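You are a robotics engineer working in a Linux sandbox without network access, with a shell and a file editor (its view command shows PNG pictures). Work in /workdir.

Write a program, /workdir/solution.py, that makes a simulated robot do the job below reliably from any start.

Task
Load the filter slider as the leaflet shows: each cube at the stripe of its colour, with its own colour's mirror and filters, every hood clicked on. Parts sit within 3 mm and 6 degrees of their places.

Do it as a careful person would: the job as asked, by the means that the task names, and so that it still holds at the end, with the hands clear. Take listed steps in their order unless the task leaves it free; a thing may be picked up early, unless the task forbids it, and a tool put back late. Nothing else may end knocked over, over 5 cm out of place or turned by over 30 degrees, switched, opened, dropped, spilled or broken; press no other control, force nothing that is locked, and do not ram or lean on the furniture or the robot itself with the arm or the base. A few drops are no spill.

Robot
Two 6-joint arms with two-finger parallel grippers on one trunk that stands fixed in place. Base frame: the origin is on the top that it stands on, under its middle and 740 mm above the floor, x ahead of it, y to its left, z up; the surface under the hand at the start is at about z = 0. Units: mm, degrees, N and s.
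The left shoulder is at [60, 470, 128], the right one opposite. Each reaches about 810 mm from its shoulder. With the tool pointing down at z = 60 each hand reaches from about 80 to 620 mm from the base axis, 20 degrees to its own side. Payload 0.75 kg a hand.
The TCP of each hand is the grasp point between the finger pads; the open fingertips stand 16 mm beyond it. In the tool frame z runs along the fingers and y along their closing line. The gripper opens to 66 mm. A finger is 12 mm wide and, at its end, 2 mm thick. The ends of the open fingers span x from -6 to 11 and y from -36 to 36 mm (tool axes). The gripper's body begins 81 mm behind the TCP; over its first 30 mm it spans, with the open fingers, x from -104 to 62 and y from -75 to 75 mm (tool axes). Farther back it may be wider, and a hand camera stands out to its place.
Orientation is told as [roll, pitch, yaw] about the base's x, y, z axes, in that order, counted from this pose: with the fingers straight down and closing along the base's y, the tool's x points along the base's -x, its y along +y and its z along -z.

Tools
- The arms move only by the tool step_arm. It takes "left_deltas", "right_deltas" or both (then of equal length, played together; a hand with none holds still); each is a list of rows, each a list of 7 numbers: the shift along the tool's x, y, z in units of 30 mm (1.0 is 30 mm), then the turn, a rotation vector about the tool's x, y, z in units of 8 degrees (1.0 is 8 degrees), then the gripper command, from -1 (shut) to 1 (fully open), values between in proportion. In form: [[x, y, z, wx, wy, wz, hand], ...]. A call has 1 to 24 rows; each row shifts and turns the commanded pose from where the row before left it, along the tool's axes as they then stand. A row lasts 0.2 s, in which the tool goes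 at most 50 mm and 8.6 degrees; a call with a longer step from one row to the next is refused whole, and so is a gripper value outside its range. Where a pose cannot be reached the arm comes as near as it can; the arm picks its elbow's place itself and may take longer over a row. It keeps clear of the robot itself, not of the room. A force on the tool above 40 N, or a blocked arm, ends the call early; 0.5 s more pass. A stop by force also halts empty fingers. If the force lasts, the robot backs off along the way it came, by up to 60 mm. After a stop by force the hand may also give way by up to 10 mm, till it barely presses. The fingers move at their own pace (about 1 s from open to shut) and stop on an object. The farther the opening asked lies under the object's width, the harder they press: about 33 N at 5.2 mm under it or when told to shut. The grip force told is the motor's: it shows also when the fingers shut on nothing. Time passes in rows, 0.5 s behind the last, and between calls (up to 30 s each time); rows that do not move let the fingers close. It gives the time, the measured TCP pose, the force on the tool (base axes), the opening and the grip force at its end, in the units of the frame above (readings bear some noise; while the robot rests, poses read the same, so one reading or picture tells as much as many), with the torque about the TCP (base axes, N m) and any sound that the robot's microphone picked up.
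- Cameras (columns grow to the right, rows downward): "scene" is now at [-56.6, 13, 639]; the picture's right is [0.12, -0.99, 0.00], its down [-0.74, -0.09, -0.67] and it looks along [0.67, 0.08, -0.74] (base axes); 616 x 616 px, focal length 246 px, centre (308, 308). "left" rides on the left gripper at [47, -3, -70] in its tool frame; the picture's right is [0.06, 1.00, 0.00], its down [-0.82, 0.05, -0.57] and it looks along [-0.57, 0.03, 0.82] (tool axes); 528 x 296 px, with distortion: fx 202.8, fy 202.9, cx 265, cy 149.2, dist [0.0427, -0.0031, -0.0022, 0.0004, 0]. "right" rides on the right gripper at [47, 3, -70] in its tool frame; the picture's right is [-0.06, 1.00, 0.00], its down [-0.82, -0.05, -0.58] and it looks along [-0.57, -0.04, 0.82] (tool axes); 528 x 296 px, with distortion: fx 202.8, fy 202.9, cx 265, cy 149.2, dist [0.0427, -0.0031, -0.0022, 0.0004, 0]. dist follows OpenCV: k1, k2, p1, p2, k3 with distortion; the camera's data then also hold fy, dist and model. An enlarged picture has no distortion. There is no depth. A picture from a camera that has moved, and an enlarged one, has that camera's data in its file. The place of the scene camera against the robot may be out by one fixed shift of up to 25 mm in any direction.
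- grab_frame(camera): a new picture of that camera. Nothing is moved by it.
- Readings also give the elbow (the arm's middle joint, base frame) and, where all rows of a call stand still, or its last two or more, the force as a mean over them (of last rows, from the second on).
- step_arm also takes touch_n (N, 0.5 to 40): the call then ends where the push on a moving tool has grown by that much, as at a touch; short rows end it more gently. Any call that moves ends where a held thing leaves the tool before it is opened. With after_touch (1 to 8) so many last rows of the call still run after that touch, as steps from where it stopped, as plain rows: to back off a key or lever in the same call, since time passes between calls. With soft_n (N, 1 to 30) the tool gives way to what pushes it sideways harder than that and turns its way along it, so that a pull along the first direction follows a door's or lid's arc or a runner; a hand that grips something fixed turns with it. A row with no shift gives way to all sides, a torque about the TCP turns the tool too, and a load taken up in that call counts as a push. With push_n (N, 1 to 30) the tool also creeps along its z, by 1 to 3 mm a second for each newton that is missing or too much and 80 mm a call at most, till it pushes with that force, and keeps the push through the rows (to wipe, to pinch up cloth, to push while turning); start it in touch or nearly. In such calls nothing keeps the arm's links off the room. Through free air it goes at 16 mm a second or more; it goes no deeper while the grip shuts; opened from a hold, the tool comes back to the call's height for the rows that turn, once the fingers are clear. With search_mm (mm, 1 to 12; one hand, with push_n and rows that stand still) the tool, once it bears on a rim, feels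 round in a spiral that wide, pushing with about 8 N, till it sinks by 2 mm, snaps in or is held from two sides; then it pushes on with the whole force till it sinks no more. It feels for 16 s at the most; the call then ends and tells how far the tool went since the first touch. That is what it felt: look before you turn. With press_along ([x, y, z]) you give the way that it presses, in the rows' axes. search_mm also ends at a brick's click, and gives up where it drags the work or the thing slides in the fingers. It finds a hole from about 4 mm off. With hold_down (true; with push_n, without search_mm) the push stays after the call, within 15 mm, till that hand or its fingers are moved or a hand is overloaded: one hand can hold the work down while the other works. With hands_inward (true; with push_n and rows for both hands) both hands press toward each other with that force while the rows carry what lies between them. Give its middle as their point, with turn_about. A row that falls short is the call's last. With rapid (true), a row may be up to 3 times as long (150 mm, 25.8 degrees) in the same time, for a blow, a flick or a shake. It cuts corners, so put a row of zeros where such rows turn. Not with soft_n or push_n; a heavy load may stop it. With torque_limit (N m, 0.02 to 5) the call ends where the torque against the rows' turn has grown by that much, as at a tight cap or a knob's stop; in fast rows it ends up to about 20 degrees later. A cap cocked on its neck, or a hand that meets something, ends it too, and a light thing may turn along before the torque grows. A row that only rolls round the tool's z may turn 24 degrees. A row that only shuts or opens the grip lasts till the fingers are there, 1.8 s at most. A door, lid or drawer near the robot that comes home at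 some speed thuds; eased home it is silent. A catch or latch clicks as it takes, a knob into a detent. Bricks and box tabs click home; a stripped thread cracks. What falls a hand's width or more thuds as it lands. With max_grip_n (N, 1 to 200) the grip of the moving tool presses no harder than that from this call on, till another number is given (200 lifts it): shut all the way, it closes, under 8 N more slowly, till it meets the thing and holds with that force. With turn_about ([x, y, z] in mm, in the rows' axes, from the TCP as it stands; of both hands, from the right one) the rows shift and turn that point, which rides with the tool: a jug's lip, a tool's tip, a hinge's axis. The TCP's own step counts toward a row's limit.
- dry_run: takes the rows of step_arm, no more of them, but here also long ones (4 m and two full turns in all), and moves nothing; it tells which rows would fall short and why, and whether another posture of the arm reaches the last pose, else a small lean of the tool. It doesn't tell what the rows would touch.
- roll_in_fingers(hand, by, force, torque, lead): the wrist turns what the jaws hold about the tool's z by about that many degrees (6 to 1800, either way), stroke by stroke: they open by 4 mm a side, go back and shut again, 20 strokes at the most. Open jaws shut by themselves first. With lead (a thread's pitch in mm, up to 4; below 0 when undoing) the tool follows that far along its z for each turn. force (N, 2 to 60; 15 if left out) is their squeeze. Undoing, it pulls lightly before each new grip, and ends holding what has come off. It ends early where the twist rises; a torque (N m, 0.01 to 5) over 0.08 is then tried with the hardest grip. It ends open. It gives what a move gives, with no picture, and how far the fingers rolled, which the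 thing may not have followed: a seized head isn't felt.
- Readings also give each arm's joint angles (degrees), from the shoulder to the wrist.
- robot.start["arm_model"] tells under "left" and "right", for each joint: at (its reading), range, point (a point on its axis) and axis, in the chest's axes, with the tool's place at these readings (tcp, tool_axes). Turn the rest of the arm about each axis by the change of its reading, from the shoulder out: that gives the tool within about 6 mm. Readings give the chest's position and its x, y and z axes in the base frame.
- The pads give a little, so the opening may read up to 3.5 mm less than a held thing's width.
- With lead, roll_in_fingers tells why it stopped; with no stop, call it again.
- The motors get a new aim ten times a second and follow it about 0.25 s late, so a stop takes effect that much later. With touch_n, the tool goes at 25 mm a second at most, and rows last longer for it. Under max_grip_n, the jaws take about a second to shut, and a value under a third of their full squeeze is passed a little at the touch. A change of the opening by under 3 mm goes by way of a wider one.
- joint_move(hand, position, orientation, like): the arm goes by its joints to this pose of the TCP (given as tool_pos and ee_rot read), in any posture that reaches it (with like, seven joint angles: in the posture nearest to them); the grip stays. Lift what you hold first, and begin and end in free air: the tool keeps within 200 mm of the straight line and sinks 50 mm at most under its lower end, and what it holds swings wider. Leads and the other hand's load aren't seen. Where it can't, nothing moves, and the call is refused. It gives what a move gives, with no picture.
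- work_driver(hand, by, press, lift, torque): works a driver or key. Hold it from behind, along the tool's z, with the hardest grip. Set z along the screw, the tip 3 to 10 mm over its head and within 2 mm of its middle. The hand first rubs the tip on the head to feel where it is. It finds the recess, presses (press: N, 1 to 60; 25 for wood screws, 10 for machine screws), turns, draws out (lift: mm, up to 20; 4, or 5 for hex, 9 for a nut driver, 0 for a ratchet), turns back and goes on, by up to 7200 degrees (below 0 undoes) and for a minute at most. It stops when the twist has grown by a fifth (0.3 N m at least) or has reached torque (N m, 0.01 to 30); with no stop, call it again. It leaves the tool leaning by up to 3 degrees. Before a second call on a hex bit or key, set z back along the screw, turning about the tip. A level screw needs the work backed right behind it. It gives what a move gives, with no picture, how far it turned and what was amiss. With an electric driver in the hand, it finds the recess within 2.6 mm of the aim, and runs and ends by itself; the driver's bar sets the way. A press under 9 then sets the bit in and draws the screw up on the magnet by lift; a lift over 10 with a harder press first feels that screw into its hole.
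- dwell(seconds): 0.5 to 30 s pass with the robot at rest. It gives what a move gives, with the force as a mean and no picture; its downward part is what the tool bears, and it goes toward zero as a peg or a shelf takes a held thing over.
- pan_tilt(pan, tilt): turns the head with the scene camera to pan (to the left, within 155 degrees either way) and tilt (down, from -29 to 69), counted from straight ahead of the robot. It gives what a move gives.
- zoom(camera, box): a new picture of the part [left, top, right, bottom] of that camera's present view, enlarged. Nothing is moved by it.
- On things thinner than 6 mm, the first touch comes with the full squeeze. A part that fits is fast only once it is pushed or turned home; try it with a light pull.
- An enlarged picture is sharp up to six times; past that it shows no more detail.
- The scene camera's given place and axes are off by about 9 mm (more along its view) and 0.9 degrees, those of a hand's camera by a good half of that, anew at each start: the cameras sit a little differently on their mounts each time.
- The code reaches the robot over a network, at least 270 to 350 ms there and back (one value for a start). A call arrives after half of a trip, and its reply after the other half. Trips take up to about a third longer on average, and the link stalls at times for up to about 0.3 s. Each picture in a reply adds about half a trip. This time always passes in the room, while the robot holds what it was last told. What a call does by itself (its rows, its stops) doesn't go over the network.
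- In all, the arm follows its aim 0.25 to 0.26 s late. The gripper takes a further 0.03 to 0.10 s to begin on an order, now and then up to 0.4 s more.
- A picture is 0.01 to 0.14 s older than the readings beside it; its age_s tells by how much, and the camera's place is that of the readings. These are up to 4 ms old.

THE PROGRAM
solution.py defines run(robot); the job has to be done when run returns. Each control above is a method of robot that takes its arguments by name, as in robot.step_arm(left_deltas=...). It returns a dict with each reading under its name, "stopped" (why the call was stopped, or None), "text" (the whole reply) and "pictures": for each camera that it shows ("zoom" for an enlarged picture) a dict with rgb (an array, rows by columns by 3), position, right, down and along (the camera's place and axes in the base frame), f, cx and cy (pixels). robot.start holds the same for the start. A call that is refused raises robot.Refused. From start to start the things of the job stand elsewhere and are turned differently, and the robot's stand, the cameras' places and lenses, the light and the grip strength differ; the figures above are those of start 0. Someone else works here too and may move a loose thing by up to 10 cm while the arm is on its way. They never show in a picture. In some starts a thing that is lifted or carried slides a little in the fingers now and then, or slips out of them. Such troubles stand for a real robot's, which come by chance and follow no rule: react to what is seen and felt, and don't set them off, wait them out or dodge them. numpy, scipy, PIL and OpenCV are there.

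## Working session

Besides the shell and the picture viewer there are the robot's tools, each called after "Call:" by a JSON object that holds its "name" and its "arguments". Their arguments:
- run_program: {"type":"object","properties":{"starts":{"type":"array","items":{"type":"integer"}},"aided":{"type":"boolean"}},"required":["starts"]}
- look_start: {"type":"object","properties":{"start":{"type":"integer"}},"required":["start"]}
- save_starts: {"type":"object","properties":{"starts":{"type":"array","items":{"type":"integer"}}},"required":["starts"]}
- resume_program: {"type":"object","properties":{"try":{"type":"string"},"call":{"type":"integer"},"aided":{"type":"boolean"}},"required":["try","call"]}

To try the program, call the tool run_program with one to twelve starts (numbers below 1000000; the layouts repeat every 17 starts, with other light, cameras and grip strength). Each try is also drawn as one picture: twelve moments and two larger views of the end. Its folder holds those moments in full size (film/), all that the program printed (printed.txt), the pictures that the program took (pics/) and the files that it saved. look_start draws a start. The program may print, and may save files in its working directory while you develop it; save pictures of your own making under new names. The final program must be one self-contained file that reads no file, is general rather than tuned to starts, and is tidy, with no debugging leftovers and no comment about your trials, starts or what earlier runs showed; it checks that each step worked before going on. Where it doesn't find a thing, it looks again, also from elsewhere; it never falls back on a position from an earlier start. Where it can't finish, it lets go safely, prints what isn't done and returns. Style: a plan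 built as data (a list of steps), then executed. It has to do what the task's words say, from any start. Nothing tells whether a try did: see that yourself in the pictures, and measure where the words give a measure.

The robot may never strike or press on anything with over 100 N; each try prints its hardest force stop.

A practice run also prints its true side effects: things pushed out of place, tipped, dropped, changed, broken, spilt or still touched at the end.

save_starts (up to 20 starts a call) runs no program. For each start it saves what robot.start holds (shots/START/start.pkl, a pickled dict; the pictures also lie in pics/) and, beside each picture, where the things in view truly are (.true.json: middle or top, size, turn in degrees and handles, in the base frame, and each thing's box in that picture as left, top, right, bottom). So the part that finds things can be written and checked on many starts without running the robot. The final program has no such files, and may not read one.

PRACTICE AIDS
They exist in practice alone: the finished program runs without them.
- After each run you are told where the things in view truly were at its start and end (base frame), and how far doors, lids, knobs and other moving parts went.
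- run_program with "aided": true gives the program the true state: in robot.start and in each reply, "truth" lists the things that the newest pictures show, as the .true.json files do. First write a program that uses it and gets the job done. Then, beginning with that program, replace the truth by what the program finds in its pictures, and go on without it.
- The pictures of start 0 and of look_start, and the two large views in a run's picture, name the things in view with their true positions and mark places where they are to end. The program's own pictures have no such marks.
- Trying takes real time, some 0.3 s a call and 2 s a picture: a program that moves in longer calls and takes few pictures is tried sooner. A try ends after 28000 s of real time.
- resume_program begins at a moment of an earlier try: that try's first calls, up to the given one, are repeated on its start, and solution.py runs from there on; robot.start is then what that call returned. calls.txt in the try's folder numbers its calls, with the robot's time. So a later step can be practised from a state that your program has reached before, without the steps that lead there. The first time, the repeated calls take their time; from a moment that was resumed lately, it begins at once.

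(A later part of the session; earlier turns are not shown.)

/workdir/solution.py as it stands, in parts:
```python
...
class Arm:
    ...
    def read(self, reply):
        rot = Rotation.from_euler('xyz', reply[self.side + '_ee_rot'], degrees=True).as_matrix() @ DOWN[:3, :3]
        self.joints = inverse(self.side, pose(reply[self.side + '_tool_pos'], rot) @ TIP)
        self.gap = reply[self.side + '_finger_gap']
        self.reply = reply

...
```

View /workdir/tmp/b.png

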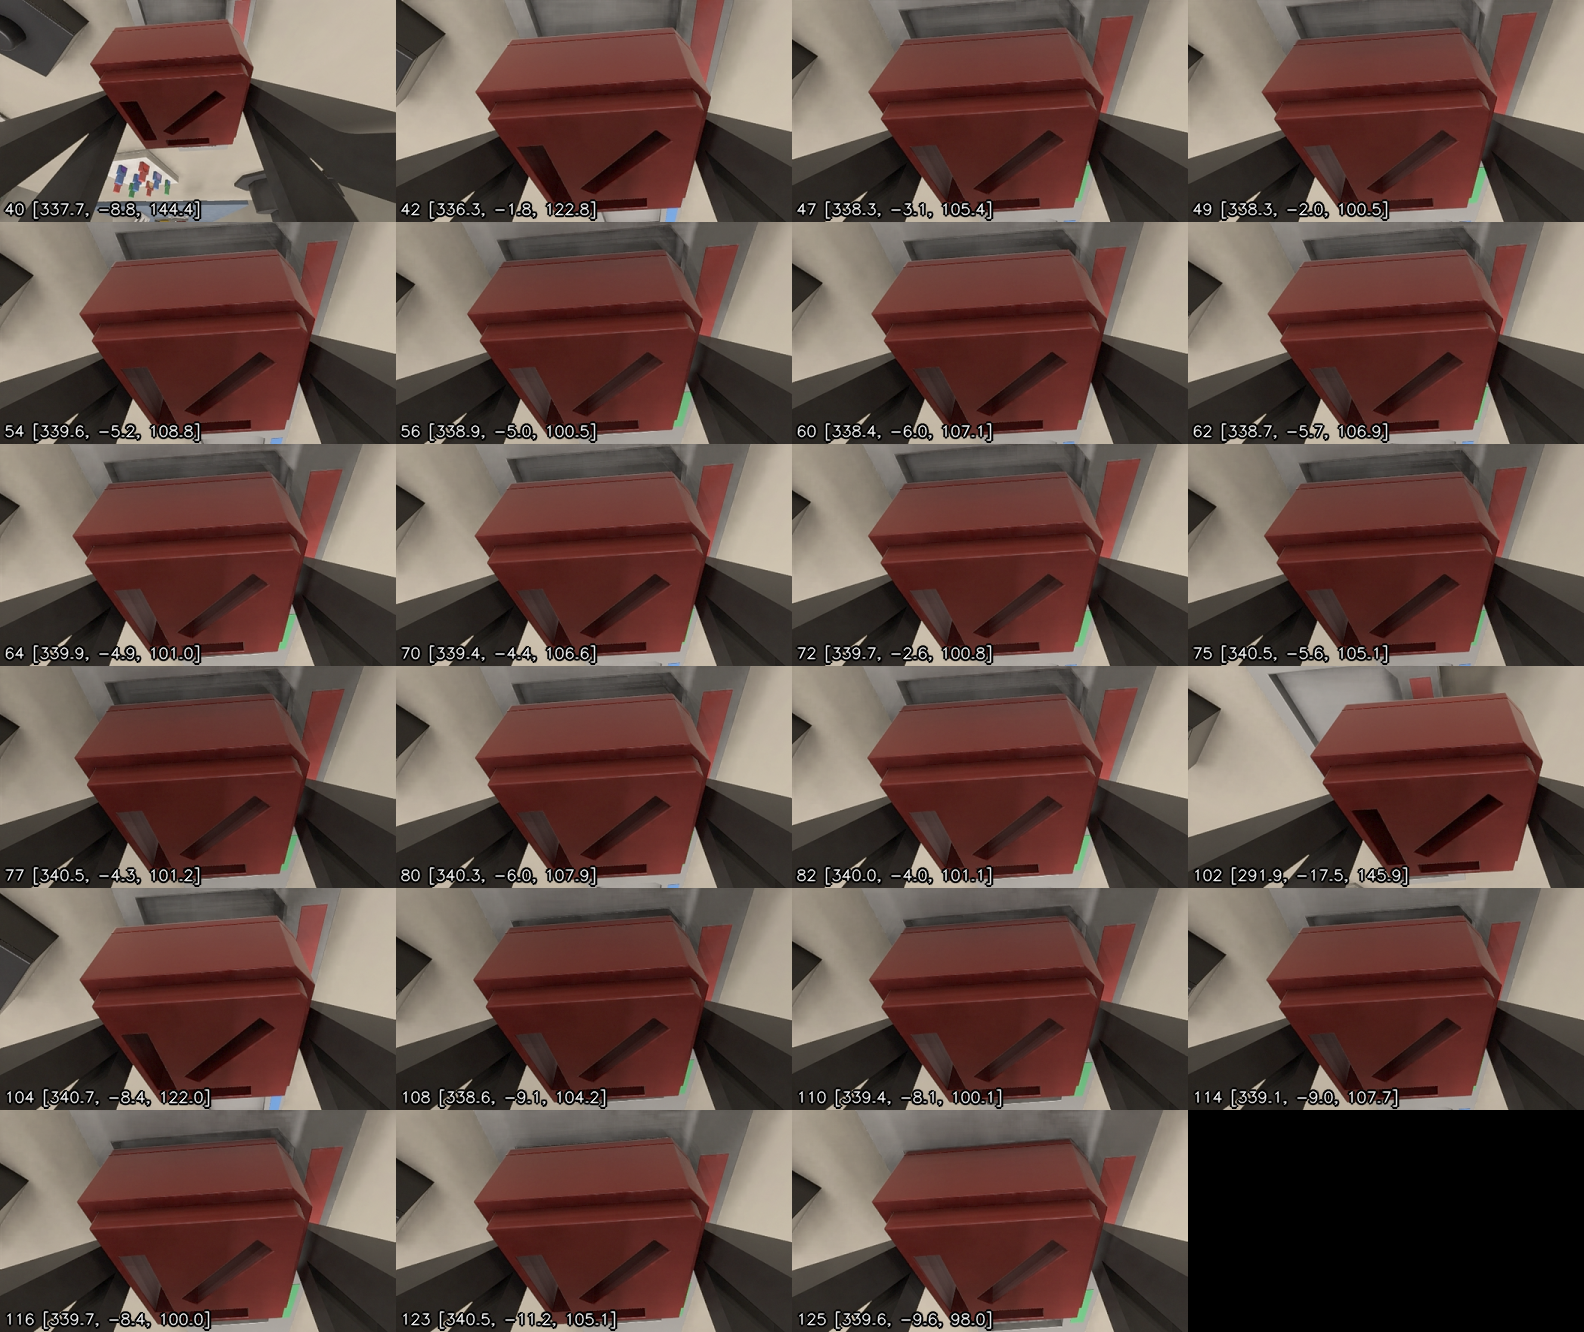

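View /workdir/tmp/a.png

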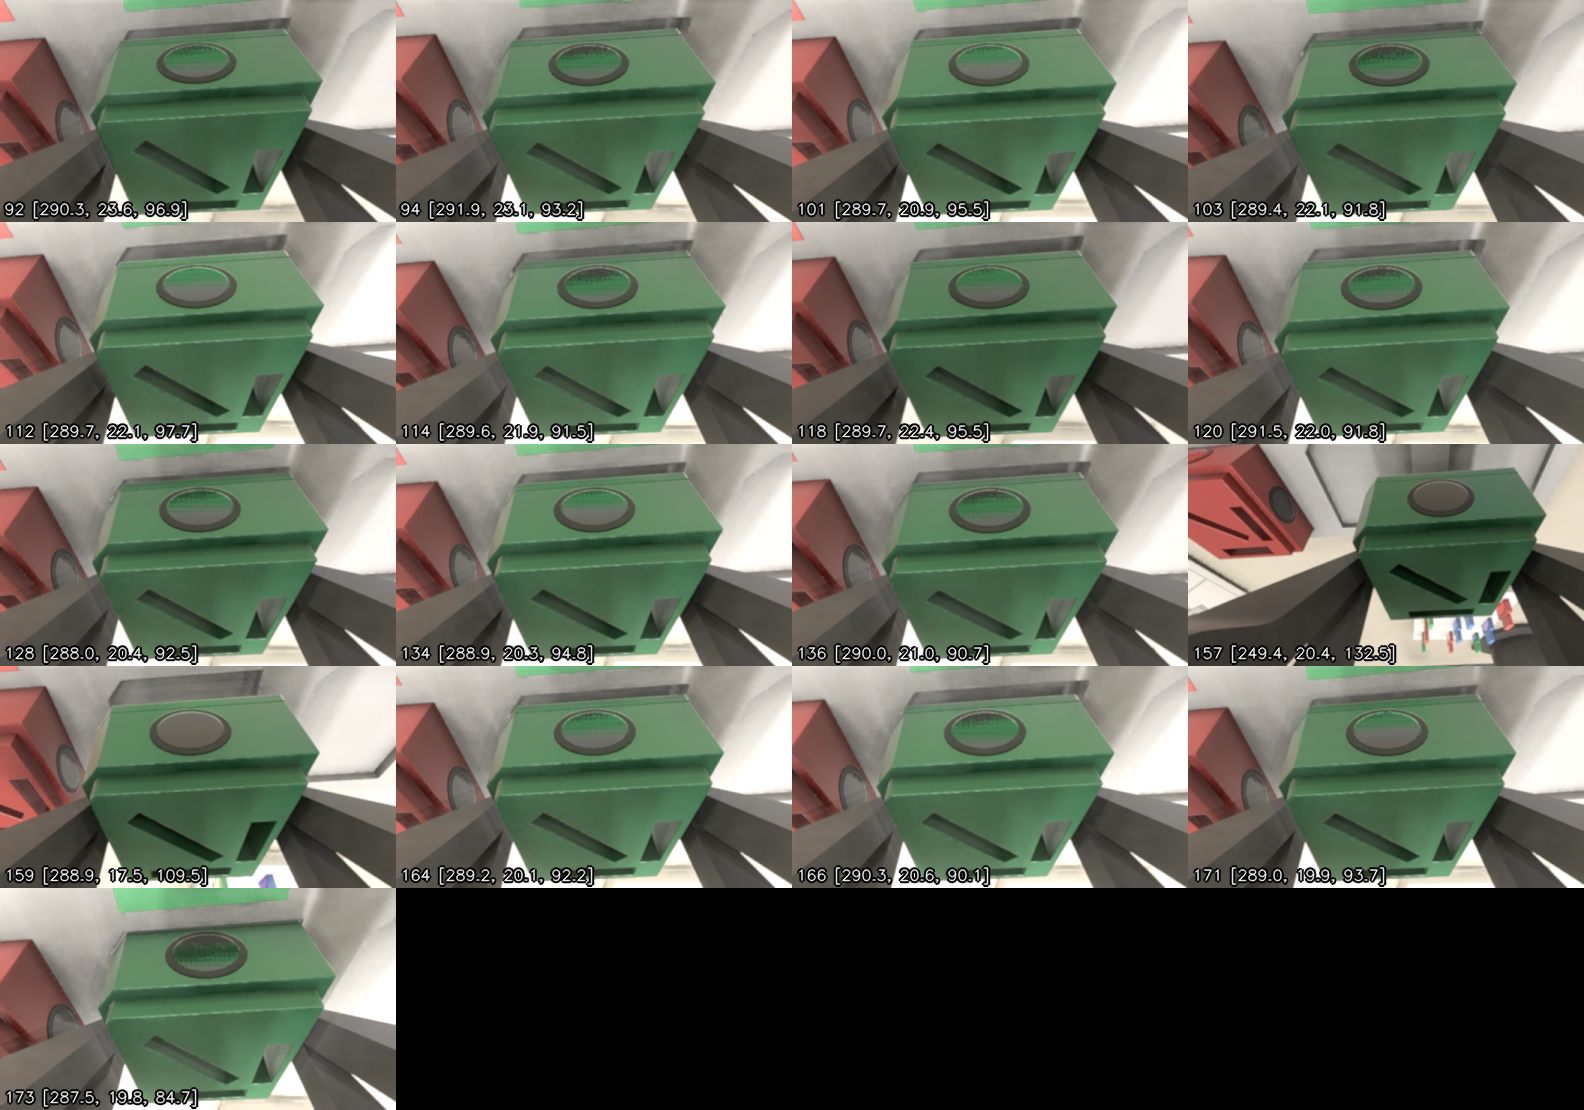

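```bash
cd /workdir && md5sum solution.py tmp/final_025.py runs/025_start324/solution.py runs/026_start340/solution.py; python -c "import ast;ast.parse(open('solution.py').read())"; grep -nE "open\(|pickle|truth|imwrite|imread|devlog" solution.py; head -30 solution.py; cat runs/02[56]_start*/printed.txt | sort | uniq -c
```

```text
6edc4230a74df5749f3c4b2488341a6e  solution.py
6edc4230a74df5749f3c4b2488341a6e  tmp/final_025.py
6edc4230a74df5749f3c4b2488341a6e  runs/025_start324/solution.py
6edc4230a74df5749f3c4b2488341a6e  runs/026_start340/solution.py
664:    """One arm: what it was told, what it reads, and how its readings differ from the truth."""
"""Loads the filter slider as its leaflet shows: cubes, mirrors, narrow filters, wide filters, hoods.

The arms are soft and their readings are degrees off, so every grip and every insertion is steered by
the hand camera: edge models of the held part and of its seat are fitted to the same picture.
Lengths are in mm; a pose is a 4 x 4 matrix; a twist is (shift, rotation vector in radians).
"""
import contextlib
import copy
import functools
import itertools
from collections import namedtuple

import cv2
import numpy as np
from scipy.optimize import linear_sum_assignment
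from scipy.spatial import ConvexHull
from scipy.spatial.transform import Rotation

DEG = np.pi / 180


class Trouble(Exception):
    """A step did not work out; the text says what was seen or felt."""


# ---------------------------------------------------------------- poses

def pose(pos=(0, 0, 0), rot=None):
    out = np.eye(4)
    out[:3, 3] = pos
     17 The slider is loaded.
      1 blue cube: the slider does not show where it was expected
      2 blue hood: the hood does not show where it was expected
      1 green cube: the green cube does not go into its place
      1 green cube: the green cube does not show where it was expected
      1 green hood: the green cube does not show where it was expected
      1 green hood: the hood does not show where it was expected
      2 red cube: the red cube does not go into its place
      1 red cube: the red cube does not show where it was expected
      1 red hood: the hood does not show where it was expected
```

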